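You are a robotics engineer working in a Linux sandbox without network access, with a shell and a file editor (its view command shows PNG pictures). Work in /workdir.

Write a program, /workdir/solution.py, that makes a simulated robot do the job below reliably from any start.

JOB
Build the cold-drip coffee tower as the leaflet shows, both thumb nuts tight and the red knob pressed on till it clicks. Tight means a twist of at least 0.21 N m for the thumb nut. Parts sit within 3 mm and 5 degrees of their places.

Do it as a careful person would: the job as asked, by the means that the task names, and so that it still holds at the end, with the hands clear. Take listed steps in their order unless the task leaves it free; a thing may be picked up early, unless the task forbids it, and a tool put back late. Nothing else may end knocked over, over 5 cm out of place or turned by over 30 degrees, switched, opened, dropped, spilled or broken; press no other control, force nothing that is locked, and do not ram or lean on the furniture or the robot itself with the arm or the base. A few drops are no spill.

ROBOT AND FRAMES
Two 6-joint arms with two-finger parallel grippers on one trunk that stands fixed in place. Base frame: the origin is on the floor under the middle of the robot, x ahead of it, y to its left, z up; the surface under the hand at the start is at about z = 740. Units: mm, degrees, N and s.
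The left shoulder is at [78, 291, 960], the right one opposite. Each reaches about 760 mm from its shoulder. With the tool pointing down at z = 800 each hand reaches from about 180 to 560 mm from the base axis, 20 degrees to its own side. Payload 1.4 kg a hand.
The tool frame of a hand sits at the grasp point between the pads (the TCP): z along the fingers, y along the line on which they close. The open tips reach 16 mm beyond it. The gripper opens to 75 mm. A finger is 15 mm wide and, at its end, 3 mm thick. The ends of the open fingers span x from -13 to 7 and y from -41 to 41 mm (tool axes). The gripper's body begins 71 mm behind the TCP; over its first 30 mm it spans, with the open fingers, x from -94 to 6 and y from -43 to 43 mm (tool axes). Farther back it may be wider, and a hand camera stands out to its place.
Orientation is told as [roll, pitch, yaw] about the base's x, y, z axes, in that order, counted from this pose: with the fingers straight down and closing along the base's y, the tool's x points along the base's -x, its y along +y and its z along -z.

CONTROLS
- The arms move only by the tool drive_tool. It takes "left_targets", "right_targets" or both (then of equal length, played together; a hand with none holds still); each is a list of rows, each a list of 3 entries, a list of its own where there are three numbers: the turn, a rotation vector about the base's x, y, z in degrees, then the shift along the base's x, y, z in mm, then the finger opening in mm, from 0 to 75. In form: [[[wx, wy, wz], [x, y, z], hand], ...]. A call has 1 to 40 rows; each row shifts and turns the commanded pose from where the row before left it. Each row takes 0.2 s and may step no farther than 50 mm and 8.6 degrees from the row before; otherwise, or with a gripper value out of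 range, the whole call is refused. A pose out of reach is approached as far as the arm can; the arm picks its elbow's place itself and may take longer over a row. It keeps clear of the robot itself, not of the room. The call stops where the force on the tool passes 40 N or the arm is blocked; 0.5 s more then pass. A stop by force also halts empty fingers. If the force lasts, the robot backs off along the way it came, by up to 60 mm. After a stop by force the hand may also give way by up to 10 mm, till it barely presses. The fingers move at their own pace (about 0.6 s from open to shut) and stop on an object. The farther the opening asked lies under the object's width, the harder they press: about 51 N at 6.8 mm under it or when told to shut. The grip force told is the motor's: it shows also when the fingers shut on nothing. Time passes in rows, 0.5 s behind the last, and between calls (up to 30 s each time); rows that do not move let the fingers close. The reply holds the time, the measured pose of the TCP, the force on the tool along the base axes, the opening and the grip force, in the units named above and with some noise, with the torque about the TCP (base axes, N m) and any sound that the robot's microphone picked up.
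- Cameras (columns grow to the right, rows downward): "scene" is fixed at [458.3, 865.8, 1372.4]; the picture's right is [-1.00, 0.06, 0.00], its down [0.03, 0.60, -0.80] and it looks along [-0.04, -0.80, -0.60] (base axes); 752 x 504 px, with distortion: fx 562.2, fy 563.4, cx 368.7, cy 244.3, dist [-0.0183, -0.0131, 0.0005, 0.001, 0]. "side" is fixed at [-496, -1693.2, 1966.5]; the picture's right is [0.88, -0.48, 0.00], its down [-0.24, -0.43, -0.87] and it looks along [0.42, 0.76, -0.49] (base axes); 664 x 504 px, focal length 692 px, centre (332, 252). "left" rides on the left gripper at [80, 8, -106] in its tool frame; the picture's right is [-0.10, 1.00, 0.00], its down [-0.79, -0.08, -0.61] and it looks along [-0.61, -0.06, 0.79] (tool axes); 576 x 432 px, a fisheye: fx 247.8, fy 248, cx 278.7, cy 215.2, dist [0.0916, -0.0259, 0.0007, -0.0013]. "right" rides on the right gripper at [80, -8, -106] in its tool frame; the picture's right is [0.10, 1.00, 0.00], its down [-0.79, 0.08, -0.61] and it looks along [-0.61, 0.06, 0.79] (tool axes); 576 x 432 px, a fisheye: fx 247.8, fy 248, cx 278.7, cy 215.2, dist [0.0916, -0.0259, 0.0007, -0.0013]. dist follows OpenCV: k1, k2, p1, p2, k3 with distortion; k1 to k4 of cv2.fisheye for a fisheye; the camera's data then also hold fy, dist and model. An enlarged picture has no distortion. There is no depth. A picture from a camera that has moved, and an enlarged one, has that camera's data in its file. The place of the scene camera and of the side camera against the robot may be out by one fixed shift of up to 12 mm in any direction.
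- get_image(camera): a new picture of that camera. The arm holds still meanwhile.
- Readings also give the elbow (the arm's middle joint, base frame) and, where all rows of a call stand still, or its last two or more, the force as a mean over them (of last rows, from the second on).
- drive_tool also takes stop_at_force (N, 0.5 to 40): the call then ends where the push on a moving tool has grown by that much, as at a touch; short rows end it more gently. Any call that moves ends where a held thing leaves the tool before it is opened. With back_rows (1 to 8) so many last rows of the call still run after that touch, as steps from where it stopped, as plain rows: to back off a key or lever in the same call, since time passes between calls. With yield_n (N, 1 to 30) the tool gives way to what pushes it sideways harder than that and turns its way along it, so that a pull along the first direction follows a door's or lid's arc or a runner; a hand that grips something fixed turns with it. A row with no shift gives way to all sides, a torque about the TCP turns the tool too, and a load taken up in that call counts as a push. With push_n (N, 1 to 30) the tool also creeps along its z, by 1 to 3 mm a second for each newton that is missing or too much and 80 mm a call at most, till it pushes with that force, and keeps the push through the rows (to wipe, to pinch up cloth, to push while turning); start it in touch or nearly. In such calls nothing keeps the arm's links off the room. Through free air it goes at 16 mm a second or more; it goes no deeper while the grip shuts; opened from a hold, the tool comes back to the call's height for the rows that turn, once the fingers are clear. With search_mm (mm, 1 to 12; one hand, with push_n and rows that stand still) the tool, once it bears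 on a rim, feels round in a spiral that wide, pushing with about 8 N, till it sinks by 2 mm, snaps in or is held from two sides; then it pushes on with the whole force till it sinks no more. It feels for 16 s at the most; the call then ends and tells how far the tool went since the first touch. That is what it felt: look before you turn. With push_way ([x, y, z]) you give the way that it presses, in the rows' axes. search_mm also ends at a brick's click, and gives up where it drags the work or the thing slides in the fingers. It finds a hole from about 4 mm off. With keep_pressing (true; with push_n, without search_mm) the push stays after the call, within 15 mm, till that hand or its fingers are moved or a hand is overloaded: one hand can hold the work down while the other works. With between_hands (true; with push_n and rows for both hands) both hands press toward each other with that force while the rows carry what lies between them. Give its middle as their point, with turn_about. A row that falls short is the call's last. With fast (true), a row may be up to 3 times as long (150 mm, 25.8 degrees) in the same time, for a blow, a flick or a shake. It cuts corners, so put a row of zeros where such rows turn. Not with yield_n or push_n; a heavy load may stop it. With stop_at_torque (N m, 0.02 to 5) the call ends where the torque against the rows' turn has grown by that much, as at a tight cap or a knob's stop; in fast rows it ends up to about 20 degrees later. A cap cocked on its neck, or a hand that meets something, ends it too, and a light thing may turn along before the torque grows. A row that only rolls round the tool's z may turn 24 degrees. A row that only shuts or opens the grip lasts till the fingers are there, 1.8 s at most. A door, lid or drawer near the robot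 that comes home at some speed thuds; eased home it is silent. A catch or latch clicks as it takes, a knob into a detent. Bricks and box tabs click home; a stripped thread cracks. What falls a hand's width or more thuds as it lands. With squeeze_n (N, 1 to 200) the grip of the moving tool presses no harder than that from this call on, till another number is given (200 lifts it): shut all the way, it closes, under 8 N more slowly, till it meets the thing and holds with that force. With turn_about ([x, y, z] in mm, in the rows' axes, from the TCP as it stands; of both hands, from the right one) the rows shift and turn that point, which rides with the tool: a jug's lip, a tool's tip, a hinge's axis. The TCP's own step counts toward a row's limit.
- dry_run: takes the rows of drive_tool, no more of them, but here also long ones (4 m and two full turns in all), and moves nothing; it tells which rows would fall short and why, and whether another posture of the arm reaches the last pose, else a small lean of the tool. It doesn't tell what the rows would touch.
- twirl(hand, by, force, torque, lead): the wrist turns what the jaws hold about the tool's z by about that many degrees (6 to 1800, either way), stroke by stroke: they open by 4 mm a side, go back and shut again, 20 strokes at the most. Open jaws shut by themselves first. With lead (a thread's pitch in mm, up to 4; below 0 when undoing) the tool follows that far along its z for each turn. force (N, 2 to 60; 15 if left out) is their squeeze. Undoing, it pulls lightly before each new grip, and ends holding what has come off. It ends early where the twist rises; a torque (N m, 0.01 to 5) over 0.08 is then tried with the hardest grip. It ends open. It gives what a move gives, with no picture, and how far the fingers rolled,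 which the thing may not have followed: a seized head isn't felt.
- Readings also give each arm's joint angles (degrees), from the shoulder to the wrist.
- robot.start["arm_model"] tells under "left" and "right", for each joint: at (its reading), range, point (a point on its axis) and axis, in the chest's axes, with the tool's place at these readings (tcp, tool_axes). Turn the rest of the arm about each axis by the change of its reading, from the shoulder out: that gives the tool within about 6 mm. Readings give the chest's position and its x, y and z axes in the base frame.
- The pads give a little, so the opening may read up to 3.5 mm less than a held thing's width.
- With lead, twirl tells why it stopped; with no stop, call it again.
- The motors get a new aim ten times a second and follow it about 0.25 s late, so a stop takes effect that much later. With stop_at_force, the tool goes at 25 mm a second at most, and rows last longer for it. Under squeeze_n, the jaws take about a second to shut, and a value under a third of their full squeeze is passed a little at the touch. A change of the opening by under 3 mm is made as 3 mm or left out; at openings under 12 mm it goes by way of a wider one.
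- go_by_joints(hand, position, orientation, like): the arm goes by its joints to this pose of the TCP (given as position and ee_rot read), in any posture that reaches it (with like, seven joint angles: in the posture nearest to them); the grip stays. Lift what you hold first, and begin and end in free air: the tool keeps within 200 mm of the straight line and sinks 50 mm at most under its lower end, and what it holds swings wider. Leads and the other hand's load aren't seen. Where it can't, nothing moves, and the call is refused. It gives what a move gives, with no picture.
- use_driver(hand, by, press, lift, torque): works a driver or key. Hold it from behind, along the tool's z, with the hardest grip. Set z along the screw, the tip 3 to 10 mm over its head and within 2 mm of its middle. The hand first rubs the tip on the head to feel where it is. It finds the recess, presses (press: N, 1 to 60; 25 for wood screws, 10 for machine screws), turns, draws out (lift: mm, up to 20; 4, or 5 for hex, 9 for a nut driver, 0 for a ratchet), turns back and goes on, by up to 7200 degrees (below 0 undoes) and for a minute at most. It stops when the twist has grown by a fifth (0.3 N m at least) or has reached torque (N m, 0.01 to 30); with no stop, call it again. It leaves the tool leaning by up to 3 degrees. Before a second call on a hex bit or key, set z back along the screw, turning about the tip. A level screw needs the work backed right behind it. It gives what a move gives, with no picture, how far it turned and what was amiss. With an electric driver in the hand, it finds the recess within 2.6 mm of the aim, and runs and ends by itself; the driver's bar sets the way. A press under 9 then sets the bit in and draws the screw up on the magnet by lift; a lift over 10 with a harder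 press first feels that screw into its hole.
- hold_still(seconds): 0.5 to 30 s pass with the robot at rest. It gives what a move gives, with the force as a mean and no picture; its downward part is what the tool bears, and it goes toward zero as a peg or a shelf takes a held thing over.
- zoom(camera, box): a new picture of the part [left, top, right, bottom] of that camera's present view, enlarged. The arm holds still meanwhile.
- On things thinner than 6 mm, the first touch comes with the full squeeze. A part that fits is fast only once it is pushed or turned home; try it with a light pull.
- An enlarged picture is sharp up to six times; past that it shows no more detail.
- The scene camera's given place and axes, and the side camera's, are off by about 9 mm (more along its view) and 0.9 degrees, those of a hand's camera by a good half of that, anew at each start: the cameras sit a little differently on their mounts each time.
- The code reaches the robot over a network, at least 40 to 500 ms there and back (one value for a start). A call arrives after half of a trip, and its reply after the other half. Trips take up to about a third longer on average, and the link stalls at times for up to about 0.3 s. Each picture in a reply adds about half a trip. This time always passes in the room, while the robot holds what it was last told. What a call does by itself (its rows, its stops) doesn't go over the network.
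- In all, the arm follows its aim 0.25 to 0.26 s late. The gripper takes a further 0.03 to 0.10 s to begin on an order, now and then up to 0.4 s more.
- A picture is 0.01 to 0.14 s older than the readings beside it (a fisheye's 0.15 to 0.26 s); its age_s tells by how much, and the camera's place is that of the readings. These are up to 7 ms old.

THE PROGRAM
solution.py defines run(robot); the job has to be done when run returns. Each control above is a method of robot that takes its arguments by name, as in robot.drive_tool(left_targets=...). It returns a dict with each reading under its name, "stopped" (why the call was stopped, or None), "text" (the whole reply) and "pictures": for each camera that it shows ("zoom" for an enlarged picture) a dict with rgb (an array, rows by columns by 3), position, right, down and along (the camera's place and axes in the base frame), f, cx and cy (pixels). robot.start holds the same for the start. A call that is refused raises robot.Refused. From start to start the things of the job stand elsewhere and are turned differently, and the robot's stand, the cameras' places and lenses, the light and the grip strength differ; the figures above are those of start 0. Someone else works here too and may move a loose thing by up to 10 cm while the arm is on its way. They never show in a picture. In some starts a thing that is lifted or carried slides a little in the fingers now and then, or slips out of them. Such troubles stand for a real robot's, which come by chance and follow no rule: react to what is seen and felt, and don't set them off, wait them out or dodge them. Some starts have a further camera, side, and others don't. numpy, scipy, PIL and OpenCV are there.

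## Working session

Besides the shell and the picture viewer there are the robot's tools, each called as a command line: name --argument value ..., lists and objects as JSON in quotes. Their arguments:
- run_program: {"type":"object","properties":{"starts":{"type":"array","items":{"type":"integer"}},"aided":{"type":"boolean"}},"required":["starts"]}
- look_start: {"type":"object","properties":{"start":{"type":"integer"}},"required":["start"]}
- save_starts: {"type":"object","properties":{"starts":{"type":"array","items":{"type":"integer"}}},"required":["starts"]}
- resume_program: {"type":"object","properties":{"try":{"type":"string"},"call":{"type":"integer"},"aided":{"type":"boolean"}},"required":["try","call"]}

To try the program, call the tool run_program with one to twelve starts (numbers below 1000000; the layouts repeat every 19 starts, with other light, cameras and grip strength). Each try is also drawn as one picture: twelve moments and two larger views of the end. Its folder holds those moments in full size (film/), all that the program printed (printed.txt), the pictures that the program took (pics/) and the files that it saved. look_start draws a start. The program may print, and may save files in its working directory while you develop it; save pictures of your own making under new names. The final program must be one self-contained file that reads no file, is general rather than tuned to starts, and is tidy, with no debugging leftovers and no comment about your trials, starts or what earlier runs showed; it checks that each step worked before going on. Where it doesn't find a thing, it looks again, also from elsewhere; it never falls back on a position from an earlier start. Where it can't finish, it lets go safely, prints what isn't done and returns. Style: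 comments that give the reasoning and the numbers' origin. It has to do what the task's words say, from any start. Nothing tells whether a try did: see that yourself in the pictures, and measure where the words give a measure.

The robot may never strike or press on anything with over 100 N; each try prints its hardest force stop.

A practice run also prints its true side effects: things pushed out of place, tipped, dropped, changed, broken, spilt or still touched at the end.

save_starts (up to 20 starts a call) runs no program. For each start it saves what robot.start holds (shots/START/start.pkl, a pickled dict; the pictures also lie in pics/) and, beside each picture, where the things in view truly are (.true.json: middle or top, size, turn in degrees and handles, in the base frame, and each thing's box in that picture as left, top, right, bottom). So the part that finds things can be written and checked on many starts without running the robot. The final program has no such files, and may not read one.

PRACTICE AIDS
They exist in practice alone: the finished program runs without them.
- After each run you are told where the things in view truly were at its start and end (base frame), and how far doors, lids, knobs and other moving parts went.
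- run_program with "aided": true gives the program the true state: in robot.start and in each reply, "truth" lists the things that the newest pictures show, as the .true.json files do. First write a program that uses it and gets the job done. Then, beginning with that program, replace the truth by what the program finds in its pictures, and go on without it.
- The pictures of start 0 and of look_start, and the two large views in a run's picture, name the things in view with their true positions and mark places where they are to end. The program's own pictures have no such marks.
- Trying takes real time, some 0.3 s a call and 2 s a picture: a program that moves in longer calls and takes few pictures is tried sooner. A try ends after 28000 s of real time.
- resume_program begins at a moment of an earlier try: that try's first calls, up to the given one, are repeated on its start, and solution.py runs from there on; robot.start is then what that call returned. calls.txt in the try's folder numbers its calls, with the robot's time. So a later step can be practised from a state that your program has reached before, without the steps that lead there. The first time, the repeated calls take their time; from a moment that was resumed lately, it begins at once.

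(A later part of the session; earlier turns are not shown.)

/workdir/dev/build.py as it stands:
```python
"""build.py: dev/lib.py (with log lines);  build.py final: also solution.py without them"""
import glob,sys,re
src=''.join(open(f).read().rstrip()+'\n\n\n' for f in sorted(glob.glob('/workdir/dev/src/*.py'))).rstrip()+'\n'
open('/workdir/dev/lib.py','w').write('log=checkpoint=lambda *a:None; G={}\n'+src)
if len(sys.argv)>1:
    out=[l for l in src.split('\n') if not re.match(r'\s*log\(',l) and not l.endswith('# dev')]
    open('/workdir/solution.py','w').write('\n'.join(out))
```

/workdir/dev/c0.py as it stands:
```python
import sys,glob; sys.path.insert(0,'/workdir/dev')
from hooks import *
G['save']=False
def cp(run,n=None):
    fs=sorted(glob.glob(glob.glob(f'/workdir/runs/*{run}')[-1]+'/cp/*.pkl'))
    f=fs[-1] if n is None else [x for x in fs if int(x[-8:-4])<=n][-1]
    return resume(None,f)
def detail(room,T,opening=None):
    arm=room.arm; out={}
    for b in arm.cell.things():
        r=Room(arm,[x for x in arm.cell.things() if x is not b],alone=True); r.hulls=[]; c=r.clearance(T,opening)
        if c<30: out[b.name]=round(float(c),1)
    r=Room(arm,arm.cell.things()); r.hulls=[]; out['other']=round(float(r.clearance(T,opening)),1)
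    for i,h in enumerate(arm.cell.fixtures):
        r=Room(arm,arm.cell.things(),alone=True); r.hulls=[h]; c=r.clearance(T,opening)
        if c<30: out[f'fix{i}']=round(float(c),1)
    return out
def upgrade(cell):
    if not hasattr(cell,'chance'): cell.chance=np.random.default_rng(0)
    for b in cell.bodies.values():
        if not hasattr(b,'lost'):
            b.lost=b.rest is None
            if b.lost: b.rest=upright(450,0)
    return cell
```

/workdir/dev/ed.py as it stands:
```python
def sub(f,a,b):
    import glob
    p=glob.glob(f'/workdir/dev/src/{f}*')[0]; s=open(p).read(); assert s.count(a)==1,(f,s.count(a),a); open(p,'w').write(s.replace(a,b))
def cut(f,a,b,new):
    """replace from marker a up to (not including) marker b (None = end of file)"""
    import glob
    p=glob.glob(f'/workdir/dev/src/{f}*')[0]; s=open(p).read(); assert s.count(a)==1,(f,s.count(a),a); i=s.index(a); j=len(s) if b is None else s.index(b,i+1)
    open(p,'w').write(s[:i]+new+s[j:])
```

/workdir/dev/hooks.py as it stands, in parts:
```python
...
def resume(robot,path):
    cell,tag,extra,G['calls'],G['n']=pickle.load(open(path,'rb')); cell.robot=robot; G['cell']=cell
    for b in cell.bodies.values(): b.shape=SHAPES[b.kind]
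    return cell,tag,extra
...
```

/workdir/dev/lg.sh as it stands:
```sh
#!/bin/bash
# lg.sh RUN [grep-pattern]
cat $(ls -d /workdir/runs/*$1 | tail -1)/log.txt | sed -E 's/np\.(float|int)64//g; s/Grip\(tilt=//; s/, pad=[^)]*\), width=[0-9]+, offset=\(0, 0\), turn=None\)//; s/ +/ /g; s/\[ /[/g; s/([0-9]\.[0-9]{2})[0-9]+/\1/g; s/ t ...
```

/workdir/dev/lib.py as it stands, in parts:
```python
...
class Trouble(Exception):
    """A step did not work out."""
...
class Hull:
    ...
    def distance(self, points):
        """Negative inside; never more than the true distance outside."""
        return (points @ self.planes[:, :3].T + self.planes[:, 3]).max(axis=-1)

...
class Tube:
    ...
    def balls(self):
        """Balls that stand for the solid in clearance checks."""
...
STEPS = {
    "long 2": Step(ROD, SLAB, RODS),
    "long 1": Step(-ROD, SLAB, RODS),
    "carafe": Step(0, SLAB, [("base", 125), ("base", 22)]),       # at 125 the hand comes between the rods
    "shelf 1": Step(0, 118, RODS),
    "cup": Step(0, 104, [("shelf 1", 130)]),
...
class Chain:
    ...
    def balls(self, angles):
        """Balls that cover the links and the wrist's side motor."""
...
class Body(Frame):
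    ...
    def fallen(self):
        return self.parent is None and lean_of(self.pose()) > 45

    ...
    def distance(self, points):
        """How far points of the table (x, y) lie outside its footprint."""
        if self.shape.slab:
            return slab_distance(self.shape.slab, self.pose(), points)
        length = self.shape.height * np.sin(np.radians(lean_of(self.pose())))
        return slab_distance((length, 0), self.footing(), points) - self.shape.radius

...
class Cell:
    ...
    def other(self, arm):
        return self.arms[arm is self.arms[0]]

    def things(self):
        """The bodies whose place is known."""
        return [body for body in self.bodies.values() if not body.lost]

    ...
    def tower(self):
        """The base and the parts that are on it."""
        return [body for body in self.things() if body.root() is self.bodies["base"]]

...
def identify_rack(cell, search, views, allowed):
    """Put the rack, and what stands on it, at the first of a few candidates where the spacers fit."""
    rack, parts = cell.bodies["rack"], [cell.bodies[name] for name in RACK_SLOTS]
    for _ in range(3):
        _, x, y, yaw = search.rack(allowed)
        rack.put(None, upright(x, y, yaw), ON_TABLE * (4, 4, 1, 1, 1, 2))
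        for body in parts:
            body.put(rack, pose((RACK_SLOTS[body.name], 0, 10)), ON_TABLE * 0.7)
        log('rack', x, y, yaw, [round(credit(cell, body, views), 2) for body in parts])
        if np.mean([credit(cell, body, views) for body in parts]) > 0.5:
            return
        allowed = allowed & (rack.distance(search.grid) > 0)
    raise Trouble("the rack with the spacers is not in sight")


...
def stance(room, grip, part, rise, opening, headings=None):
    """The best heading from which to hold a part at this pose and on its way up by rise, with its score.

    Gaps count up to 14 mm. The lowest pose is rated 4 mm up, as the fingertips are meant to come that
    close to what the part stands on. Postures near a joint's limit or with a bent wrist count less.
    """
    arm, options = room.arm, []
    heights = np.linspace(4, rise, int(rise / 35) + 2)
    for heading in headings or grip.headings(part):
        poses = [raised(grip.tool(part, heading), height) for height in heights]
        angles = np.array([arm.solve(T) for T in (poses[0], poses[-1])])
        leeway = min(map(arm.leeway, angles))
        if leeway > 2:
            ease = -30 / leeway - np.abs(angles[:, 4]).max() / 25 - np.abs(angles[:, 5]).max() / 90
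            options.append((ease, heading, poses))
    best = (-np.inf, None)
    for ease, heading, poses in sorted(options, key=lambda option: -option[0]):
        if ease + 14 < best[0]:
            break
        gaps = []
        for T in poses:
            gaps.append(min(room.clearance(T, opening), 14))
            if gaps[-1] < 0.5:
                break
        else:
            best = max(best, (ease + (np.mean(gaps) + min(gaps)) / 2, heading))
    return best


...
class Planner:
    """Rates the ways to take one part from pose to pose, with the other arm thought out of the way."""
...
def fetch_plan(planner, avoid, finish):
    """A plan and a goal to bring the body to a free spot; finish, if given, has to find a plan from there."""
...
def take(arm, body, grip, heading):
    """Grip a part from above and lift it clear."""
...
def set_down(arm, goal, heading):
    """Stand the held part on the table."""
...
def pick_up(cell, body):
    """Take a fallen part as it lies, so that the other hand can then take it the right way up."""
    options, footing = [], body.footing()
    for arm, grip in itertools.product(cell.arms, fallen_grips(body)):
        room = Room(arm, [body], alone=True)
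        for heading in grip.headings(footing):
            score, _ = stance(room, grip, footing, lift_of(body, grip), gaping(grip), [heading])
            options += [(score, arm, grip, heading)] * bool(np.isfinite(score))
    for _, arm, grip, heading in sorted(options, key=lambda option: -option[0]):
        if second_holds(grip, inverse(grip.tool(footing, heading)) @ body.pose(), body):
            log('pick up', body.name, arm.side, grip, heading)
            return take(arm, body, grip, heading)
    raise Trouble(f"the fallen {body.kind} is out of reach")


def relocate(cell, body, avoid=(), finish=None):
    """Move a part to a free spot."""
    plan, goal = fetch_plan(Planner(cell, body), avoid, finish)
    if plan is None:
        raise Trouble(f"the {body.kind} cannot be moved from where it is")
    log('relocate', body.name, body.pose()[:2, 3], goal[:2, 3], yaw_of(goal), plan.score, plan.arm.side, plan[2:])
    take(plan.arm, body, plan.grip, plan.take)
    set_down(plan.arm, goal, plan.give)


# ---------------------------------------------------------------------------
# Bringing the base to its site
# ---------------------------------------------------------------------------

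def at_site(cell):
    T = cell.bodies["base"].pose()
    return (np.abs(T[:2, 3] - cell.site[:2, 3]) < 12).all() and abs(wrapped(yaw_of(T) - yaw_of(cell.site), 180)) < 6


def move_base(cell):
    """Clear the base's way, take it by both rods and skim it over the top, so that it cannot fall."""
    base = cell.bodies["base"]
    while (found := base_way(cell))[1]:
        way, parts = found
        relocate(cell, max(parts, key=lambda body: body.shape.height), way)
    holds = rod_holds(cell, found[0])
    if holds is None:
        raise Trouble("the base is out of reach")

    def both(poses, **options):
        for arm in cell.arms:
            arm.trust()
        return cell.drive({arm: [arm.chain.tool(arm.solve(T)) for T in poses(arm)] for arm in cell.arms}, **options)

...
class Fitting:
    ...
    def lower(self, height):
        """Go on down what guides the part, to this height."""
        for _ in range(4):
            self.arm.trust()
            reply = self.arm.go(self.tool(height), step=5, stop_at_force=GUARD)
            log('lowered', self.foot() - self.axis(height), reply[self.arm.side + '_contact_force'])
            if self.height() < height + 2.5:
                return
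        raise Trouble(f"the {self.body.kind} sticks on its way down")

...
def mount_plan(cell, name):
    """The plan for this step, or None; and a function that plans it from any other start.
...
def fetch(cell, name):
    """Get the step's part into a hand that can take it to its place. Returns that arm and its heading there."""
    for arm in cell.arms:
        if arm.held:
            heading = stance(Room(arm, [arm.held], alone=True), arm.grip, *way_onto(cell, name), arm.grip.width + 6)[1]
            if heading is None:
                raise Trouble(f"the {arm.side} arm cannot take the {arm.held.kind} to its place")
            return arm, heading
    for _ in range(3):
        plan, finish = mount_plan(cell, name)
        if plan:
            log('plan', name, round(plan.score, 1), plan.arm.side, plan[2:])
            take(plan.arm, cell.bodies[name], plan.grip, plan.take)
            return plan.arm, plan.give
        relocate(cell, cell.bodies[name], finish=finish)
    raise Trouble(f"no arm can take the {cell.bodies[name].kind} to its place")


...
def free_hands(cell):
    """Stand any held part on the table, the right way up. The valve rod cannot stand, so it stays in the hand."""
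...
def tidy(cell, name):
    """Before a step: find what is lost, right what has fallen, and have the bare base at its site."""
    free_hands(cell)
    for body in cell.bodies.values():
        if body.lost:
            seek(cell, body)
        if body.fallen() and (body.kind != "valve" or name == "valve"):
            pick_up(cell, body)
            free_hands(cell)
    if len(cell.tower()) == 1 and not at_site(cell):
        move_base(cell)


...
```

```bash
cd /workdir; cat > /tmp/e3.py <<'EOF'
import sys; sys.path.insert(0,'/workdir/dev')
from ed import *
sub('70','''    close to what the part stands on. Postures near a joint's limit or with a bent wrist count less.
''','''    close to what the part stands on. The highest needs 7 mm, as the hand gets there before it has looked.
    Postures near a joint's limit or with a bent wrist count less.
''')
sub('70','''            if gaps[-1] < 0.5:
                break
        else:
            best = max(best, (ease''','''            if gaps[-1] < (7 if T is poses[-1] else 0.5):
                break
        else:
            best = max(best, (ease''')
sub('75','''            return take(arm, body, grip, heading)
    raise Trouble(f"the fallen {body.kind} is out of reach")
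''','''            return take(arm, body, grip, heading)
    make_room(cell, body)
''')
sub('75','''def relocate(cell, body, avoid=(), finish=None):
    """Move a part to a free spot."""
    plan, goal = fetch_plan(Planner(cell, body), avoid, finish)
    if plan is None:
        raise Trouble(f"the {body.kind} cannot be moved from where it is")
''','''def relocate(cell, body, avoid=(), finish=None):
    """Move a part to a free spot. Returns False if there is no way to."""
    plan, goal = fetch_plan(Planner(cell, body), avoid, finish)
    if plan is None:
        return False
''')
sub('75','''    set_down(plan.arm, goal, plan.give)
''','''    set_down(plan.arm, goal, plan.give)
    return True


def make_room(cell, body):
    """For a part that no hand can get at: move a loose one from beside it, the nearest that can be moved."""
    points = body.balls()[:, :2]
    loose = [other for other in cell.things() if other.name in STEPS and other.kind != "valve"
             and other is not body and other not in cell.tower() and not other.fallen()]
    gaps = {other: other.distance(points).min() for other in loose}
    if not any(relocate(cell, other) for other in sorted(loose, key=gaps.get) if gaps[other] < 70):
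        raise Trouble(f"the {body.kind} is out of reach")
''')
sub('75','''        relocate(cell, max(parts, key=lambda body: body.shape.height), way)
''','''        if not any(relocate(cell, body, way) for body in sorted(parts, key=lambda body: -body.shape.height)):
            make_room(cell, parts[0])
''')
sub('80','''    for _ in range(3):
        plan, finish = mount_plan(cell, name)''','''    for _ in range(4):
        plan, finish = mount_plan(cell, name)''')
sub('80','''        relocate(cell, cell.bodies[name], finish=finish)
''','''        if not relocate(cell, cell.bodies[name], finish=finish):
            make_room(cell, cell.bodies[name])
''')
sub('80','''        if body.fallen() and (body.kind != "valve" or name == "valve"):
            pick_up(cell, body)
            free_hands(cell)
''','''        for _ in range(4):
            if body.fallen() and (body.kind != "valve" or name == "valve"):
                pick_up(cell, body)
                free_hands(cell)
''')
EOF
python3 /tmp/e3.py; python3 dev/build.py
cat > dev/q4.py <<'EOF'
from c0 import *
import time
for run in sys.argv[1:]:
  for f in sorted(glob.glob(f'/workdir/runs/{run}/cp/*.pkl')):
    cell,tag,_=resume(None,f); upgrade(cell)
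    if tag not in STEPS or not at_site(cell): continue
    plan,fin=mount_plan(cell,tag)
    print(tag,plan and (round(plan.score),plan.arm.side[0],plan.grip.tilt),end='; ')
  print()
EOF
cd dev; python3 q4.py 028_start23 028_start24
```

```text
long 2 (18, 'l', 68); shelf 1 (15, 'l', 25); cup (19, 'r', 35); mesh (22, 'r', 24); short 2 (22, 'l', 45); short 1 (21, 'l', 45); disc (15, 'r', 35); shelf 2 (17, 'l', 25); collar (18, 'r', 40); nut 1 (13, 'l', 0); 
```

```bash
cd /workdir/dev; sed -i 's/if tag not in STEPS or not at_site(cell): continue/if tag not in STEPS: continue\n    if not at_site(cell): print("[",cell.bodies["base"].pose()[:2,3].round(),cell.site[:2,3],round(yaw_of(cell.bodies["base"].pose())),end="]")/' q4.py; python3 q4.py 028_start23 028_start24
```

```text
long 2 (18, 'l', 68); [ [295.  -5.] [298.   0.] 96]long 1 (20, 'l', 68); [ [294.  -6.] [298.   0.] 96]carafe (14, 'r', 25); shelf 1 (15, 'l', 25); cup (19, 'r', 35); mesh (22, 'r', 24); short 2 (22, 'l', 45); short 1 (21, 'l', 45); disc (15, 'r', 35); shelf 2 (17, 'l', 25); collar (18, 'r', 40); nut 1 (13, 'l', 0); [ [312.   6.] [298.   0.] 83]nut 2 None; [ [312.   5.] [298.   0.] 82]reservoir (26, 'r', 45); [ [312.   6.] [298.   0.] 82]valve (26, 'l', 55); [ [312.   6.] [298.   0.] 82]lid (18, 'r', 32); [ [309.   5.] [298.   0.] 82]knob (16, 'r', 25); 
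[ [273.   5.] [298.   0.] 93]long 2 (18, 'l', 68); [ [273.   5.] [298.   0.] 93]long 2 (18, 'l', 68); [ [272.   5.] [298.   0.] 93]long 1 (16, 'r', 68); [ [273.   4.] [298.   0.] 94]carafe (14, 'l', 25); [ [273.   6.] [298.   0.] 94]shelf 1 (15, 'l', 25); [ [274.   6.] [298.   0.] 94]cup (19, 'l', 35); [ [274.   6.] [298.   0.] 94]mesh (23, 'r', 24); [ [274.   6.] [298.   0.] 94]mesh (23, 'r', 24); [ [274.   5.] [298.   0.] 93]short 2 (22, 'l', 45); [ [274.   5.] [298.   0.] 93]short 1 (21, 'l', 45); [ [274.   6.] [298.   0.] 94]disc (18, 'r', 35); [ [275.   4.] [298.   0.] 93]shelf 2 None; [ [275.   4.] [298.   0.] 93]shelf 2 None; [ [275.   5.] [298.   0.] 94]collar None; [ [275.   4.] [298.   0.] 94]nut 1 (14, 'l', 0); [ [282.   9.] [298.   0.] 86]nut 2 None; [ [282.   8.] [298.   0.] 86]reservoir (26, 'r', 45); [ [283.   9.] [298.   0.] 86]valve (25, 'l', 45); [ [283.   8.] [298.   0.] 86]lid None; [ [282.   8.] [298.   0.] 86]knob (16, 'r', 25); 
```

run_program --starts '[0,20,21,25,26,27,28,29,30,31]' --aided true

```text
start 0: the program ran to its end; ended at 2136 s after 1199 calls; force stops 0; side effects: none; picture: runs/032_start0/film.png
truly, at the start (base frame, mm): dripper base middle [381.0, 41.0, 852.0], turned -92.0 degrees; long spacer middle [570.0, 311.0, 800.0], turned -67.0 degrees; short spacer middle [609.0, 219.0, 785.0], turned -67.0 degrees; walnut shelf middle [433.0, 332.0, 746.0], turned -93.0 degrees; long spacer middle [589.0, 265.0, 800.0], turned -67.0 degrees; short spacer middle [628.0, 173.0, 785.0], turned -67.0 degrees; walnut shelf middle [212.0, 304.0, 746.0], turned 80.0 degrees; coffee carafe middle [263.0, 16.0, 777.0], turned 3.0 degrees; filter cup middle [350.0, -361.0, 773.0], turned -100.0 degrees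; mesh filter middle [255.0, -249.0, 754.0], turned -115.0 degrees; shower disc middle [488.0, -273.0, 748.0], turned -101.0 degrees; seat collar middle [476.0, -358.0, 748.0], turned -3.0 degrees; water reservoir middle [442.0, -139.0, 779.0], turned -32.0 degrees; valve rod middle [648.0, 127.0, 799.0], turned -67.0 degrees; reservoir lid middle [339.0, -104.0, 748.0], turned 123.0 degrees; thumb nut middle [660.0, 437.0, 747.0], turned 158.0 degrees
truly, at the end (base frame, mm): dripper base middle [277.0, -12.0, 852.0], turned -82.0 degrees; long spacer middle [269.0, 50.0, 808.0], turned -163.0 degrees; short spacer middle [269.0, 50.0, 905.0], turned -120.0 degrees; walnut shelf middle [277.0, -12.0, 864.0], turned 97.0 degrees; long spacer middle [285.0, -73.0, 808.0], turned 178.0 degrees; short spacer middle [285.0, -73.0, 905.0], turned -106.0 degrees; walnut shelf middle [277.0, -12.0, 946.0], turned 97.0 degrees; coffee carafe middle [278.0, -11.0, 795.0], turned 69.0 degrees; filter cup middle [277.0, -11.0, 877.0], turned -4.0 degrees; mesh filter middle [276.0, -11.0, 887.0], turned -124.0 degrees; shower disc middle [276.0, -11.0, 911.0], turned -49.0 degrees; seat collar middle [278.0, -12.0, 953.0], turned 46.0 degrees; water reservoir middle [278.0, -11.0, 977.0], turned -3.0 degrees; valve rod middle [278.0, -12.0, 991.0], turned -112.0 degrees; reservoir lid middle [279.0, -12.0, 1017.0], turned 138.0 degrees; thumb nut middle [285.0, -73.0, 959.0], turned -119.0 degrees

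start 20: the program ran to its end; ended at 2835 s after 1760 calls; force stops 0; side effects: none; picture: runs/032_start20/film.png
truly, at the start (base frame, mm): dripper base middle [388.0, -67.0, 852.0], turned 94.0 degrees; long spacer middle [688.0, 202.0, 800.0], turned -106.0 degrees; short spacer middle [660.0, 106.0, 785.0], turned -106.0 degrees; walnut shelf middle [485.0, 147.0, 746.0], turned -89.0 degrees; long spacer middle [674.0, 154.0, 800.0], turned -106.0 degrees; short spacer middle [646.0, 58.0, 785.0], turned -106.0 degrees; walnut shelf middle [359.0, 214.0, 746.0], turned -94.0 degrees; coffee carafe middle [522.0, -109.0, 777.0], turned 167.0 degrees; filter cup middle [535.0, -292.0, 773.0], turned -86.0 degrees; mesh filter middle [491.0, -207.0, 754.0], turned 55.0 degrees; shower disc middle [272.0, -356.0, 748.0], turned 27.0 degrees; seat collar middle [391.0, -324.0, 748.0], turned 128.0 degrees; water reservoir middle [502.0, -464.0, 779.0], turned 177.0 degrees; valve rod middle [632.0, 10.0, 799.0], turned -106.0 degrees; reservoir lid middle [390.0, -225.0, 748.0], turned 79.0 degrees; thumb nut middle [288.0, -19.0, 747.0], turned -8.0 degrees
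truly, at the end (base frame, mm): dripper base middle [296.0, 0.0, 852.0], turned 85.0 degrees; long spacer middle [291.0, -62.0, 808.0], turned -161.0 degrees; short spacer middle [301.0, 62.0, 905.0], turned -149.0 degrees; walnut shelf middle [296.0, 0.0, 864.0], turned 85.0 degrees; long spacer middle [301.0, 62.0, 808.0], turned 170.0 degrees; short spacer middle [291.0, -62.0, 905.0], turned -161.0 degrees; walnut shelf middle [296.0, 0.0, 946.0], turned -95.0 degrees; coffee carafe middle [296.0, 0.0, 795.0], turned 130.0 degrees; filter cup middle [296.0, 1.0, 877.0], turned -2.0 degrees; mesh filter middle [296.0, 2.0, 887.0], turned 92.0 degrees; shower disc middle [297.0, 2.0, 911.0], turned 168.0 degrees; seat collar middle [296.0, 1.0, 953.0], turned -179.0 degrees; water reservoir middle [296.0, 2.0, 977.0], turned -108.0 degrees; valve rod middle [297.0, 2.0, 991.0], turned -120.0 degrees; reservoir lid middle [297.0, 2.0, 1017.0], turned 124.0 degrees; thumb nut middle [291.0, -62.0, 959.0], turned -83.0 degrees

start 21: the program ran to its end; ended at 2515 s after 1262 calls; force stops 0; side effects: none; picture: runs/032_start21/film.png
truly, at the start (base frame, mm): dripper base middle [395.0, 35.0, 852.0], turned -51.0 degrees; long spacer middle [497.0, 379.0, 800.0], turned -94.0 degrees; short spacer middle [491.0, 279.0, 785.0], turned -94.0 degrees; walnut shelf middle [402.0, 236.0, 746.0], turned -91.0 degrees; long spacer middle [494.0, 329.0, 800.0], turned -94.0 degrees; short spacer middle [488.0, 229.0, 785.0], turned -94.0 degrees; walnut shelf middle [240.0, 265.0, 746.0], turned 65.0 degrees; coffee carafe middle [560.0, -16.0, 777.0], turned 155.0 degrees; filter cup middle [466.0, -162.0, 773.0], turned -111.0 degrees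; mesh filter middle [370.0, -267.0, 754.0], turned 126.0 degrees; shower disc middle [269.0, -316.0, 748.0], turned -86.0 degrees; seat collar middle [453.0, -246.0, 748.0], turned -99.0 degrees; water reservoir middle [424.0, -401.0, 779.0], turned 89.0 degrees; valve rod middle [484.0, 179.0, 799.0], turned -94.0 degrees; reservoir lid middle [278.0, -140.0, 748.0], turned -154.0 degrees; thumb nut middle [566.0, 161.0, 747.0], turned -114.0 degrees
truly, at the end (base frame, mm): dripper base middle [288.0, -1.0, 852.0], turned -92.0 degrees; long spacer middle [286.0, -63.0, 808.0], turned -177.0 degrees; short spacer middle [290.0, 61.0, 905.0], turned -145.0 degrees; walnut shelf middle [288.0, -1.0, 864.0], turned -92.0 degrees; long spacer middle [290.0, 60.0, 808.0], turned 172.0 degrees; short spacer middle [286.0, -63.0, 905.0], turned -145.0 degrees; walnut shelf middle [288.0, -1.0, 946.0], turned -92.0 degrees; coffee carafe middle [288.0, -1.0, 795.0], turned 148.0 degrees; filter cup middle [288.0, 0.0, 877.0], turned -43.0 degrees; mesh filter middle [289.0, 1.0, 887.0], turned -179.0 degrees; shower disc middle [289.0, 1.0, 911.0], turned 42.0 degrees; seat collar middle [288.0, -1.0, 953.0], turned -60.0 degrees; water reservoir middle [289.0, -1.0, 977.0], turned 150.0 degrees; valve rod middle [289.0, 0.0, 991.0], turned -121.0 degrees; reservoir lid middle [290.0, -1.0, 1017.0], turned 159.0 degrees; thumb nut middle [290.0, 61.0, 959.0], turned -174.0 degrees

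start 25: the program ran to its end; ended at 2057 s after 1241 calls; force stops 0; side effects: none; picture: runs/032_start25/film.png
truly, at the start (base frame, mm): dripper base middle [361.0, -28.0, 852.0], turned 6.0 degrees; long spacer middle [582.0, 280.0, 800.0], turned -79.0 degrees; short spacer middle [601.0, 182.0, 785.0], turned -79.0 degrees; walnut shelf middle [481.0, 293.0, 746.0], turned 89.0 degrees; long spacer middle [591.0, 231.0, 800.0], turned -79.0 degrees; short spacer middle [611.0, 133.0, 785.0], turned -79.0 degrees; walnut shelf middle [293.0, 190.0, 746.0], turned 116.0 degrees; coffee carafe middle [487.0, -140.0, 777.0], turned -90.0 degrees; filter cup middle [492.0, -239.0, 773.0], turned -84.0 degrees; mesh filter middle [473.0, 136.0, 754.0], turned -79.0 degrees; shower disc middle [406.0, -217.0, 748.0], turned -97.0 degrees; seat collar middle [371.0, -328.0, 748.0], turned -24.0 degrees; water reservoir middle [403.0, -421.0, 779.0], turned -43.0 degrees; valve rod middle [620.0, 84.0, 799.0], turned -79.0 degrees; reservoir lid middle [274.0, -198.0, 748.0], turned -26.0 degrees; thumb nut middle [521.0, 436.0, 747.0], turned 74.0 degrees
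truly, at the end (base frame, mm): dripper base middle [280.0, 11.0, 852.0], turned 79.0 degrees; long spacer middle [291.0, 72.0, 808.0], turned -148.0 degrees; short spacer middle [292.0, 72.0, 905.0], turned -118.0 degrees; walnut shelf middle [280.0, 12.0, 946.0], turned -101.0 degrees; long spacer middle [268.0, -49.0, 808.0], turned -135.0 degrees; short spacer middle [268.0, -49.0, 905.0], turned -135.0 degrees; walnut shelf middle [280.0, 12.0, 864.0], turned 79.0 degrees; coffee carafe middle [280.0, 12.0, 795.0], turned -113.0 degrees; filter cup middle [280.0, 12.0, 877.0], turned -2.0 degrees; mesh filter middle [280.0, 13.0, 887.0], turned -132.0 degrees; shower disc middle [280.0, 13.0, 911.0], turned -74.0 degrees; seat collar middle [280.0, 12.0, 953.0], turned 45.0 degrees; water reservoir middle [281.0, 13.0, 977.0], turned 46.0 degrees; valve rod middle [281.0, 13.0, 991.0], turned -106.0 degrees; reservoir lid middle [281.0, 13.0, 1017.0], turned -55.0 degrees; thumb nut middle [269.0, -50.0, 959.0], turned -102.0 degrees

start 26: the program ran to its end; ended at 384 s after 233 calls; force stops 0; side effects: none; picture: runs/032_start26/film.png
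truly, at the start (base frame, mm): dripper base middle [558.0, 95.0, 852.0], turned -1.0 degrees; long spacer middle [523.0, 399.0, 800.0], turned -96.0 degrees; short spacer middle [514.0, 300.0, 785.0], turned -96.0 degrees; walnut shelf middle [706.0, 289.0, 746.0], turned -103.0 degrees; long spacer middle [519.0, 350.0, 800.0], turned -96.0 degrees; short spacer middle [509.0, 250.0, 785.0], turned -96.0 degrees; walnut shelf middle [414.0, 398.0, 746.0], turned -98.0 degrees; coffee carafe middle [458.0, -199.0, 777.0], turned 45.0 degrees; filter cup middle [517.0, -96.0, 773.0], turned 153.0 degrees; mesh filter middle [514.0, 1.0, 754.0], turned 4.0 degrees; shower disc middle [354.0, 73.0, 748.0], turned 120.0 degrees; seat collar middle [414.0, -325.0, 748.0], turned 96.0 degrees; water reservoir middle [558.0, -192.0, 779.0], turned 4.0 degrees; valve rod middle [504.0, 200.0, 799.0], turned -96.0 degrees; reservoir lid middle [360.0, -210.0, 748.0], turned -32.0 degrees; thumb nut middle [303.0, 330.0, 747.0], turned -19.0 degrees
truly, at the end (base frame, mm): dripper base middle [297.0, 2.0, 852.0], turned -84.0 degrees; long spacer middle [459.0, 105.0, 790.0], turned -141.0 degrees; short spacer middle [420.0, 142.0, 775.0], turned -126.0 degrees; walnut shelf middle [706.0, 289.0, 746.0], turned -103.0 degrees; long spacer middle [575.0, 298.0, 748.0], turned -175.0 degrees; short spacer middle [418.0, 263.0, 775.0], turned -80.0 degrees; walnut shelf middle [414.0, 398.0, 746.0], turned -98.0 degrees; coffee carafe middle [467.0, -212.0, 777.0], turned 49.0 degrees; filter cup middle [432.0, -163.0, 768.0], turned -146.0 degrees; mesh filter middle [402.0, -112.0, 754.0], turned 7.0 degrees; shower disc middle [339.0, 161.0, 748.0], turned 120.0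 degrees; seat collar middle [414.0, -325.0, 748.0], turned 96.0 degrees; water reservoir middle [558.0, -192.0, 779.0], turned 4.0 degrees; valve rod middle [504.0, 200.0, 799.0], turned -96.0 degrees; reservoir lid middle [360.0, -210.0, 748.0], turned -32.0 degrees; thumb nut middle [303.0, 330.0, 747.0], turned -19.0 degrees
Stopped: the long is out of reach. Not done: long 2, long 1, carafe, shelf 1, cup, mesh, short 2, short 1, disc, shelf 2, collar, nut 1, nut 2, reservoir, valve, lid, knob.

start 27: the program ran to its end; ended at 1471 s after 919 calls; force stops 0; side effects: none; picture: runs/032_start27/film.png
truly, at the start (base frame, mm): dripper base middle [307.0, -105.0, 852.0], turned -3.0 degrees; long spacer middle [553.0, 189.0, 800.0], turned -75.0 degrees; short spacer middle [578.0, 93.0, 785.0], turned -75.0 degrees; walnut shelf middle [383.0, 245.0, 746.0], turned 105.0 degrees; long spacer middle [566.0, 141.0, 800.0], turned -75.0 degrees; short spacer middle [591.0, 44.0, 785.0], turned -75.0 degrees; walnut shelf middle [277.0, 180.0, 746.0], turned -81.0 degrees; coffee carafe middle [480.0, -401.0, 777.0], turned -71.0 degrees; filter cup middle [345.0, -239.0, 773.0], turned 84.0 degrees; mesh filter middle [466.0, -8.0, 754.0], turned 154.0 degrees; shower disc middle [456.0, -308.0, 748.0], turned -94.0 degrees; seat collar middle [351.0, -334.0, 748.0], turned -138.0 degrees; water reservoir middle [460.0, -169.0, 779.0], turned -44.0 degrees; valve rod middle [604.0, -4.0, 799.0], turned -75.0 degrees; reservoir lid middle [337.0, 42.0, 748.0], turned -145.0 degrees; thumb nut middle [192.0, 188.0, 747.0], turned -165.0 degrees
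truly, at the end (base frame, mm): dripper base middle [313.0, 2.0, 852.0], turned -96.0 degrees; long spacer middle [320.0, 64.0, 808.0], turned -168.0 degrees; short spacer middle [320.0, 64.0, 905.0], turned -125.0 degrees; walnut shelf middle [313.0, 2.0, 864.0], turned 83.0 degrees; long spacer middle [306.0, -60.0, 808.0], turned -139.0 degrees; short spacer middle [306.0, -60.0, 905.0], turned -118.0 degrees; walnut shelf middle [313.0, 2.0, 946.0], turned -97.0 degrees; coffee carafe middle [313.0, 2.0, 795.0], turned -68.0 degrees; filter cup middle [314.0, 3.0, 877.0], turned 117.0 degrees; mesh filter middle [314.0, 2.0, 887.0], turned 141.0 degrees; shower disc middle [314.0, 3.0, 911.0], turned -46.0 degrees; seat collar middle [312.0, 2.0, 953.0], turned -105.0 degrees; water reservoir middle [460.0, -169.0, 779.0], turned -44.0 degrees; valve rod middle [604.0, -5.0, 799.0], turned -75.0 degrees; reservoir lid middle [431.0, 78.0, 748.0], turned -131.0 degrees; thumb nut middle [192.0, 188.0, 747.0], turned -165.0 degrees
Stopped: the nut is out of reach. Not done: nut 2, reservoir, valve, lid, knob.

start 28: the program ran to its end; ended at 2351 s after 1414 calls; force stops 1, the hardest at 41 N; side effects: none; picture: runs/032_start28/film.png
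truly, at the start (base frame, mm): dripper base middle [447.0, -75.0, 852.0], turned -91.0 degrees; long spacer middle [528.0, 277.0, 800.0], turned -87.0 degrees; short spacer middle [534.0, 177.0, 785.0], turned -87.0 degrees; walnut shelf middle [437.0, 162.0, 746.0], turned -92.0 degrees; long spacer middle [531.0, 227.0, 800.0], turned -87.0 degrees; short spacer middle [537.0, 127.0, 785.0], turned -87.0 degrees; walnut shelf middle [269.0, -86.0, 746.0], turned -98.0 degrees; coffee carafe middle [572.0, -33.0, 777.0], turned -139.0 degrees; filter cup middle [507.0, -256.0, 773.0], turned 114.0 degrees; mesh filter middle [347.0, -414.0, 754.0], turned -16.0 degrees; shower disc middle [447.0, -370.0, 748.0], turned -87.0 degrees; seat collar middle [413.0, -506.0, 748.0], turned 99.0 degrees; water reservoir middle [541.0, -444.0, 779.0], turned 164.0 degrees; valve rod middle [540.0, 77.0, 799.0], turned -87.0 degrees; reservoir lid middle [365.0, -221.0, 748.0], turned -119.0 degrees; thumb nut middle [667.0, -57.0, 747.0], turned -91.0 degrees
truly, at the end (base frame, mm): dripper base middle [271.0, -12.0, 852.0], turned -77.0 degrees; long spacer middle [257.0, 48.0, 808.0], turned -153.0 degrees; short spacer middle [257.0, 48.0, 905.0], turned -137.0 degrees; walnut shelf middle [271.0, -12.0, 864.0], turned -77.0 degrees; long spacer middle [285.0, -73.0, 808.0], turned -171.0 degrees; short spacer middle [285.0, -73.0, 905.0], turned -121.0 degrees; walnut shelf middle [271.0, -12.0, 946.0], turned -77.0 degrees; coffee carafe middle [272.0, -11.0, 795.0], turned -160.0 degrees; filter cup middle [272.0, -12.0, 877.0], turned -155.0 degrees; mesh filter middle [272.0, -11.0, 887.0], turned 35.0 degrees; shower disc middle [272.0, -11.0, 911.0],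 turned -51.0 degrees; seat collar middle [271.0, -12.0, 953.0], turned 166.0 degrees; water reservoir middle [272.0, -11.0, 977.0], turned -138.0 degrees; valve rod middle [273.0, -11.0, 991.0], turned -101.0 degrees; reservoir lid middle [273.0, -11.0, 1017.0], turned -91.0 degrees; thumb nut middle [285.0, -73.0, 959.0], turned 168.0 degrees

start 29: the program ran to its end; ended at 2169 s after 1190 calls; force stops 0; side effects: none; picture: runs/032_start29/film.png
truly, at the start (base frame, mm): dripper base middle [370.0, 101.0, 852.0], turned -78.0 degrees; long spacer middle [540.0, 449.0, 800.0], turned -90.0 degrees; short spacer middle [540.0, 349.0, 785.0], turned -90.0 degrees; walnut shelf middle [450.0, 339.0, 746.0], turned -84.0 degrees; long spacer middle [540.0, 399.0, 800.0], turned -90.0 degrees; short spacer middle [541.0, 299.0, 785.0], turned -90.0 degrees; walnut shelf middle [335.0, 333.0, 746.0], turned -115.0 degrees; coffee carafe middle [549.0, 39.0, 777.0], turned -107.0 degrees; filter cup middle [530.0, 177.0, 773.0], turned 0.0 degrees; mesh filter middle [367.0, -320.0, 754.0], turned 64.0 degrees; shower disc middle [324.0, -67.0, 748.0], turned -115.0 degrees; seat collar middle [475.0, -82.0, 748.0], turned -43.0 degrees; water reservoir middle [508.0, -237.0, 779.0], turned -83.0 degrees; valve rod middle [541.0, 249.0, 799.0], turned -90.0 degrees; reservoir lid middle [365.0, -213.0, 748.0], turned 52.0 degrees; thumb nut middle [467.0, 516.0, 747.0], turned -89.0 degrees
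truly, at the end (base frame, mm): dripper base middle [290.0, 1.0, 852.0], turned -93.0 degrees; long spacer middle [286.0, -61.0, 808.0], turned 178.0 degrees; short spacer middle [286.0, -61.0, 905.0], turned -156.0 degrees; walnut shelf middle [290.0, 1.0, 946.0], turned -94.0 degrees; long spacer middle [293.0, 63.0, 808.0], turned 154.0 degrees; short spacer middle [294.0, 63.0, 905.0], turned -138.0 degrees; walnut shelf middle [290.0, 1.0, 864.0], turned 86.0 degrees; coffee carafe middle [290.0, 1.0, 795.0], turned -83.0 degrees; filter cup middle [289.0, 1.0, 877.0], turned -82.0 degrees; mesh filter middle [288.0, 2.0, 887.0], turned 118.0 degrees; shower disc middle [288.0, 1.0, 911.0], turned -122.0 degrees; seat collar middle [290.0, 1.0, 953.0], turned -20.0 degrees; water reservoir middle [291.0, 1.0, 977.0], turned -38.0 degrees; valve rod middle [291.0, 1.0, 991.0], turned -146.0 degrees; reservoir lid middle [292.0, 0.0, 1017.0], turned 82.0 degrees; thumb nut middle [294.0, 63.0, 959.0], turned -154.0 degrees

start 30: the program ran to its end; ended at 3160 s after 2640 calls; force stops 0; side effects: none; picture: runs/032_start30/film.png
truly, at the start (base frame, mm): dripper base middle [446.0, 27.0, 852.0], turned 154.0 degrees; long spacer middle [595.0, 324.0, 800.0], turned -78.0 degrees; short spacer middle [615.0, 226.0, 785.0], turned -78.0 degrees; walnut shelf middle [476.0, 241.0, 746.0], turned 108.0 degrees; long spacer middle [605.0, 275.0, 800.0], turned -78.0 degrees; short spacer middle [625.0, 177.0, 785.0], turned -78.0 degrees; walnut shelf middle [274.0, 198.0, 746.0], turned -103.0 degrees; coffee carafe middle [644.0, 31.0, 777.0], turned 110.0 degrees; filter cup middle [549.0, -247.0, 773.0], turned -85.0 degrees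; mesh filter middle [268.0, -16.0, 754.0], turned 29.0 degrees; shower disc middle [516.0, -139.0, 748.0], turned -93.0 degrees; seat collar middle [327.0, -305.0, 748.0], turned -101.0 degrees; water reservoir middle [514.0, -333.0, 779.0], turned 157.0 degrees; valve rod middle [635.0, 128.0, 799.0], turned -78.0 degrees; reservoir lid middle [437.0, -232.0, 748.0], turned -101.0 degrees; thumb nut middle [249.0, 345.0, 747.0], turned -43.0 degrees
truly, at the end (base frame, mm): dripper base middle [299.0, 9.0, 852.0], turned 86.0 degrees; long spacer middle [295.0, -53.0, 808.0], turned -135.0 degrees; short spacer middle [303.0, 71.0, 905.0], turned -131.0 degrees; walnut shelf middle [299.0, 9.0, 864.0], turned 86.0 degrees; long spacer middle [303.0, 71.0, 808.0], turned -121.0 degrees; short spacer middle [295.0, -53.0, 905.0], turned -137.0 degrees; walnut shelf middle [299.0, 9.0, 946.0], turned -94.0 degrees; coffee carafe middle [299.0, 9.0, 795.0], turned 87.0 degrees; filter cup middle [299.0, 10.0, 877.0], turned 14.0 degrees; mesh filter middle [300.0, 10.0, 887.0], turned 6.0 degrees; shower disc middle [299.0, 10.0, 911.0], turned -55.0 degrees; seat collar middle [299.0, 10.0, 953.0], turned -49.0 degrees; water reservoir middle [514.0, -333.0, 779.0], turned 157.0 degrees; valve rod middle [635.0, 128.0, 799.0], turned -78.0 degrees; reservoir lid middle [437.0, -232.0, 748.0], turned -101.0 degrees; thumb nut middle [411.0, -120.0, 747.0], turned 61.0 degrees
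Stopped: the nut does not stand where it was put. Not done: nut 2, reservoir, valve, lid, knob.

start 31: the program ran to its end; ended at 4292 s after 1927 calls; force stops 0; side effects: none; picture: runs/032_start31/film.png
truly, at the start (base frame, mm): dripper base middle [580.0, -5.0, 852.0], turned -175.0 degrees; long spacer middle [542.0, 353.0, 800.0], turned -84.0 degrees; short spacer middle [553.0, 253.0, 785.0], turned -84.0 degrees; walnut shelf middle [447.0, 229.0, 746.0], turned -90.0 degrees; long spacer middle [547.0, 303.0, 800.0], turned -84.0 degrees; short spacer middle [558.0, 203.0, 785.0], turned -84.0 degrees; walnut shelf middle [344.0, 163.0, 746.0], turned 83.0 degrees; coffee carafe middle [507.0, -116.0, 777.0], turned 13.0 degrees; filter cup middle [388.0, -147.0, 773.0], turned 153.0 degrees; mesh filter middle [331.0, -441.0, 754.0], turned -19.0 degrees; shower disc middle [312.0, -49.0, 748.0], turned -161.0 degrees; seat collar middle [422.0, -246.0, 748.0], turned 74.0 degrees; water reservoir middle [314.0, -259.0, 779.0], turned -163.0 degrees; valve rod middle [563.0, 154.0, 799.0], turned -84.0 degrees; reservoir lid middle [401.0, 18.0, 748.0], turned -67.0 degrees; thumb nut middle [310.0, 327.0, 747.0], turned -176.0 degrees
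truly, at the end (base frame, mm): dripper base middle [288.0, -4.0, 852.0], turned -114.0 degrees; long spacer middle [263.0, -61.0, 808.0], turned -164.0 degrees; short spacer middle [313.0, 53.0, 905.0], turned -147.0 degrees; walnut shelf middle [288.0, -4.0, 946.0], turned -114.0 degrees; long spacer middle [313.0, 53.0, 808.0], turned -173.0 degrees; short spacer middle [263.0, -61.0, 905.0], turned -149.0 degrees; walnut shelf middle [288.0, -4.0, 864.0], turned 66.0 degrees; coffee carafe middle [288.0, -4.0, 795.0], turned -20.0 degrees; filter cup middle [288.0, -4.0, 877.0], turned 177.0 degrees; mesh filter middle [287.0, -5.0, 887.0], turned 50.0 degrees; shower disc middle [287.0, -5.0, 911.0], turned -171.0 degrees; seat collar middle [288.0, -4.0, 953.0], turned 128.0 degrees; water reservoir middle [314.0, -259.0, 779.0], turned -163.0 degrees; valve rod middle [563.0, 154.0, 799.0], turned -84.0 degrees; reservoir lid middle [244.0, 179.0, 748.0], turned 25.0 degrees; thumb nut middle [313.0, 53.0, 959.0], turned -171.0 degrees
Stopped: the nut is not to be found. Not done: nut 1, nut 2, reservoir, valve, lid, knob.
```

```bash
cd /workdir; for s in 0 20 21 25 28 29; do echo == $s; W=150 dev/lg.sh 032_start$s 'found|TROUBLE|pick up|SLIP|USAGE|STALE|passed its|thud' | sed 's/ truth \[.*//; s/ r[0-9]*\]/]/' | uniq -f1 | head -24; done
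```

```text
== 0
[46] TROUBLE long 2 the carafe is not where it was
[53] found carafe [289.74 68.74 776.96] 0
[118] SOUND heard thud
[118] SLIP long 2 [501.91 207.03 919.57] 0.0
[118] TROUBLE long 2 the long slipped out of the fingers
[125] found long 2 [540.66 258.46 790.03] 0
[196] TROUBLE fitting the long sticks on its way down
[200] TROUBLE fitting the long has slid in the fingers
[201] TROUBLE long 1 the long has slid in the fingers
[788] SLIP nut 2 [469.15 50.86 784.67] 0.0
[788] TROUBLE nut 2 the nut slipped out of the fingers
[795] found nut 2 [497.34 89.83 747.03] 0
[1199] USAGE cpu 135 MB 605
== 20
[196] TROUBLE carafe the carafe is not where it was
[203] found carafe [554.88 -49.09 776.94] 0
[351] TROUBLE fitting the shelf does not go in
[545] TROUBLE shelf 1 the shelf does not go in
[621] TROUBLE fitting the shelf sticks on its way down
[720] TROUBLE fitting the shelf does not go in
[1760] USAGE cpu 158 MB 585
== 21
[184] TROUBLE fitting the carafe is not as it should be in the fingers
[191] TROUBLE carafe the carafe is not as it should be in the fingers
[484] TROUBLE shelf 2 the fingers did not close well on the shelf
[493] found shelf 2 [246.73 262.93 745.92] 0
[504] SLIP shelf 2 [333.26 191.94 815.08] 23.2
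[504] TROUBLE shelf 2 the shelf slipped out of the fingers
[510] found shelf 2 [281.04 253.25 746. ] 0
[841] SLIP nut 2 [430.5 -22.95 832.25] 0.0
[841] TROUBLE nut 2 the nut slipped out of the fingers
[847] found nut 2 [432.13 -4.18 747.01] 0
[1262] USAGE cpu 136 MB 588
== 25
[166] TROUBLE fitting the long sticks on its way down
[1241] USAGE cpu 126 MB 596
== 28
[185] TROUBLE fitting the long sticks on its way down
[208] STOPPED drive_tool stopped in row 3 (left hand): the force on the tool passed its limit at 41 N (the readings are from after the stop); the
[208] TROUBLE fitting the long sticks on its way down
[229] TROUBLE long 1 the long sticks on its way down
[1050] SOUND heard thud
[1050] SLIP reservoir [362.12 -58.49 980.14] 21.4
[1050] TROUBLE reservoir the reservoir slipped out of the fingers
[1057] found reservoir [447.83 -44.9 772.22] 57
[1057] pick up reservoir right 48, tip=(32.94), pad=(1.5, 0, 12), width=56, offset=(0, 0), turn=0) 35.67
[1353] TROUBLE fitting the knob does not go in
[1414] USAGE cpu 142 MB 593
== 29
[145] TROUBLE fitting the long has slid in the fingers
[146] TROUBLE long 1 the long has slid in the fingers
[1103] TROUBLE fitting the knob does not click
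[1104] TROUBLE knob the knob does not click
[1111] TROUBLE knob the knob does not stand where it was put
[1118] found knob [493.43 -88.62 752.18] 90
[1118] pick up knob right 42, tip=(5.01), pad=(1.5, 0, 12), width=24, offset=(0, 0), turn=0) 74.90
[1190] USAGE cpu 123 MB 608
```

```bash
cd /workdir; for s in 26 27 30 31; do echo == $s; W=150 dev/lg.sh 032_start$s 'found|TROUBLE|pick up|SLIP|STALE|passed its|thud|SURVEY|relocate' | sed 's/ truth \[.*//; s/ r[0-9]*\]/]/; s/SURVEY rss/S/' | uniq -f1 | head -22; done
```

```text
== 26
[41] S 103 lost [] shift[-1.7 4.9] turn0.8 base:0.5 long 2:2.3 long 1:1.0 carafe:2.1 shelf 1:1.9 cup:1.2 mesh:0.7 short 2:1.0 short 1:1.
[41] relocate mesh [514.05 -5.08] [400. -120.] 0.0 26.46 right (24, tip=19, (30), (30))
[66] relocate disc [354.67 69.24] [340. 160.] 0.0 23.83 left (20, tip=8.5, (-30), (-30))
[85] relocate nut 1 [423.75 149.18] [420. 200.] 0.0 19.08 left (20, tip=4.5, (-30), (-15))
[106] relocate knob [428.94 -38.26] [320. -120.] 0.0 16.89 right (25, tip=3, (30), (45))
[159] SOUND heard thud
[159] SLIP long 2 [506.32 276.48 902.92] 0.0
[159] TROUBLE long 2 the long slipped out of the fingers
[166] found long 2 [582.23 291.67 749.25] 89
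[166] relocate short 2 [517.5 296.61] [420. 140.] 0.0 26.24 left (35, tip=45, (0), (-30))
[188] relocate short 1 [513.97 246.56] [420. 260.] 0.0 25.86 left (35, tip=45, (-15), (0))
[209] relocate long 1 [529.61 394.84] [460. 100.] 0.0 25.87 left (35, tip=73, (15), (-30))
[232] TROUBLE long 2 the long is out of reach
== 27
[41] S 103 lost [] shift[8.5 -1.1] turn-0.1 base:1.0 long 2:1.7 long 1:1.0 carafe:2.0 shelf 1:1.0 cup:1.1 mesh:0.6 short 2:1.2 short 1:1
[41] relocate lid [327.46 43.62] [420. 80.] 0.0 24.58 left (32, tip=8.5, (-45), (-30))
[248] TROUBLE fitting the carafe is not as it should be in the fingers
[256] TROUBLE carafe the carafe is not as it should be in the fingers
[304] TROUBLE fitting the carafe is not as it should be in the fingers
[312] TROUBLE carafe the carafe is not as it should be in the fingers
[917] TROUBLE nut 2 the nut is out of reach
== 30
[41] S 103 lost [] shift[-2.9 -5. ] turn-2.4 base:6.5 long 2:2.7 long 1:2.3 carafe:6.7 shelf 1:1.6 cup:15.7 mesh:9.4 short 2:2.8 short 1
[41] relocate mesh [267.53 -16.22] [440. -120.] 0.0 26.28 right (24, tip=19, (75), (30))
[98] TROUBLE fitting the long has slid in the fingers
[99] TROUBLE long 2 the long has slid in the fingers
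[127] TROUBLE fitting the long has slid in the fingers
[128] TROUBLE long 2 the long has slid in the fingers
[154] TROUBLE fitting the long has slid in the fingers
[155] TROUBLE long 2 the long has slid in the fingers
[194] STALE [('cup', 29), ('collar', 35), ('reservoir', 38), ('lid', 27)] []
[239] STALE [('cup', 28), ('collar', 35), ('reservoir', 37), ('lid', 27)] []
[239] relocate carafe [646.65 36.88] [440. 0.] 0.0 24.64 right (55, tip=55, (30), (45))
[245] TROUBLE carafe the carafe is not where it was
[252] found carafe [647.34 36.61 776.98] 0
[252] relocate carafe [647.56 36.59] [440. 0.] 0.0 24.65 right (55, tip=55, (30), (45))
[335] STALE [('cup', 27), ('collar', 34), ('reservoir', 35), ('lid', 26)] []
[384] STALE [('cup', 27), ('collar', 33), ('reservoir', 35), ('lid', 26)] []
[421] STALE [('collar', 33), ('reservoir', 33), ('lid', 25)] []
[490] STALE [('collar', 32), ('reservoir', 33)] []
[658] STALE [('collar', 32), ('reservoir', 32)] []
[663] TROUBLE collar the collar is not where it was
[670] found collar [340.8 -309.11 748.41] 0
[703] STALE [('reservoir', 32)] []
== 31
[41] S 103 lost [] shift[6.4 -0.5] turn0.2 base:0.8 long 2:1.1 long 1:1.4 carafe:0.9 shelf 1:0.6 cup:0.5 mesh:2.7 short 2:1.1 short 1:1.
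[41] relocate disc [304.94 -47.81] [500. -220.] 0.0 23.69 right (20, tip=8.5, (60), (15))
[54] SLIP disc [302.34 -49.9 771.95] 34.2
[54] TROUBLE long 2 the disc slipped out of the fingers
[60] found disc [303.97 -46.79 748.54] 0
[60] relocate disc [303.98 -46.8 ] [500. -220.] 0.0 23.77 right (20, tip=8.5, (60), (15))
[80] relocate lid [394.96 19.27] [240. 180.] 0.0 20.51 left (-22, tip=8.5, (-135), (-45))
[99] relocate shelf 1 [337.85 164.3 ] [340. 200.] 90.0 14.33 left (5, tip=2.5, pad=(1.5, 0, 12), width=56, offset=(0, 0), turn=0), (-97.17), (-90
[142] SLIP long 2 [548.75 304.85 803.14] 0.0
[142] TROUBLE long 2 the long slipped out of the fingers
[149] found long 2 [547.71 305.28 800.01] 0
[984] TROUBLE fitting the nut does not come tight
[991] TROUBLE fitting the nut is not where it was
[997] TROUBLE nut 1 the nut is not where it was
[1100] TROUBLE nut 1 the nut is not to be found
```

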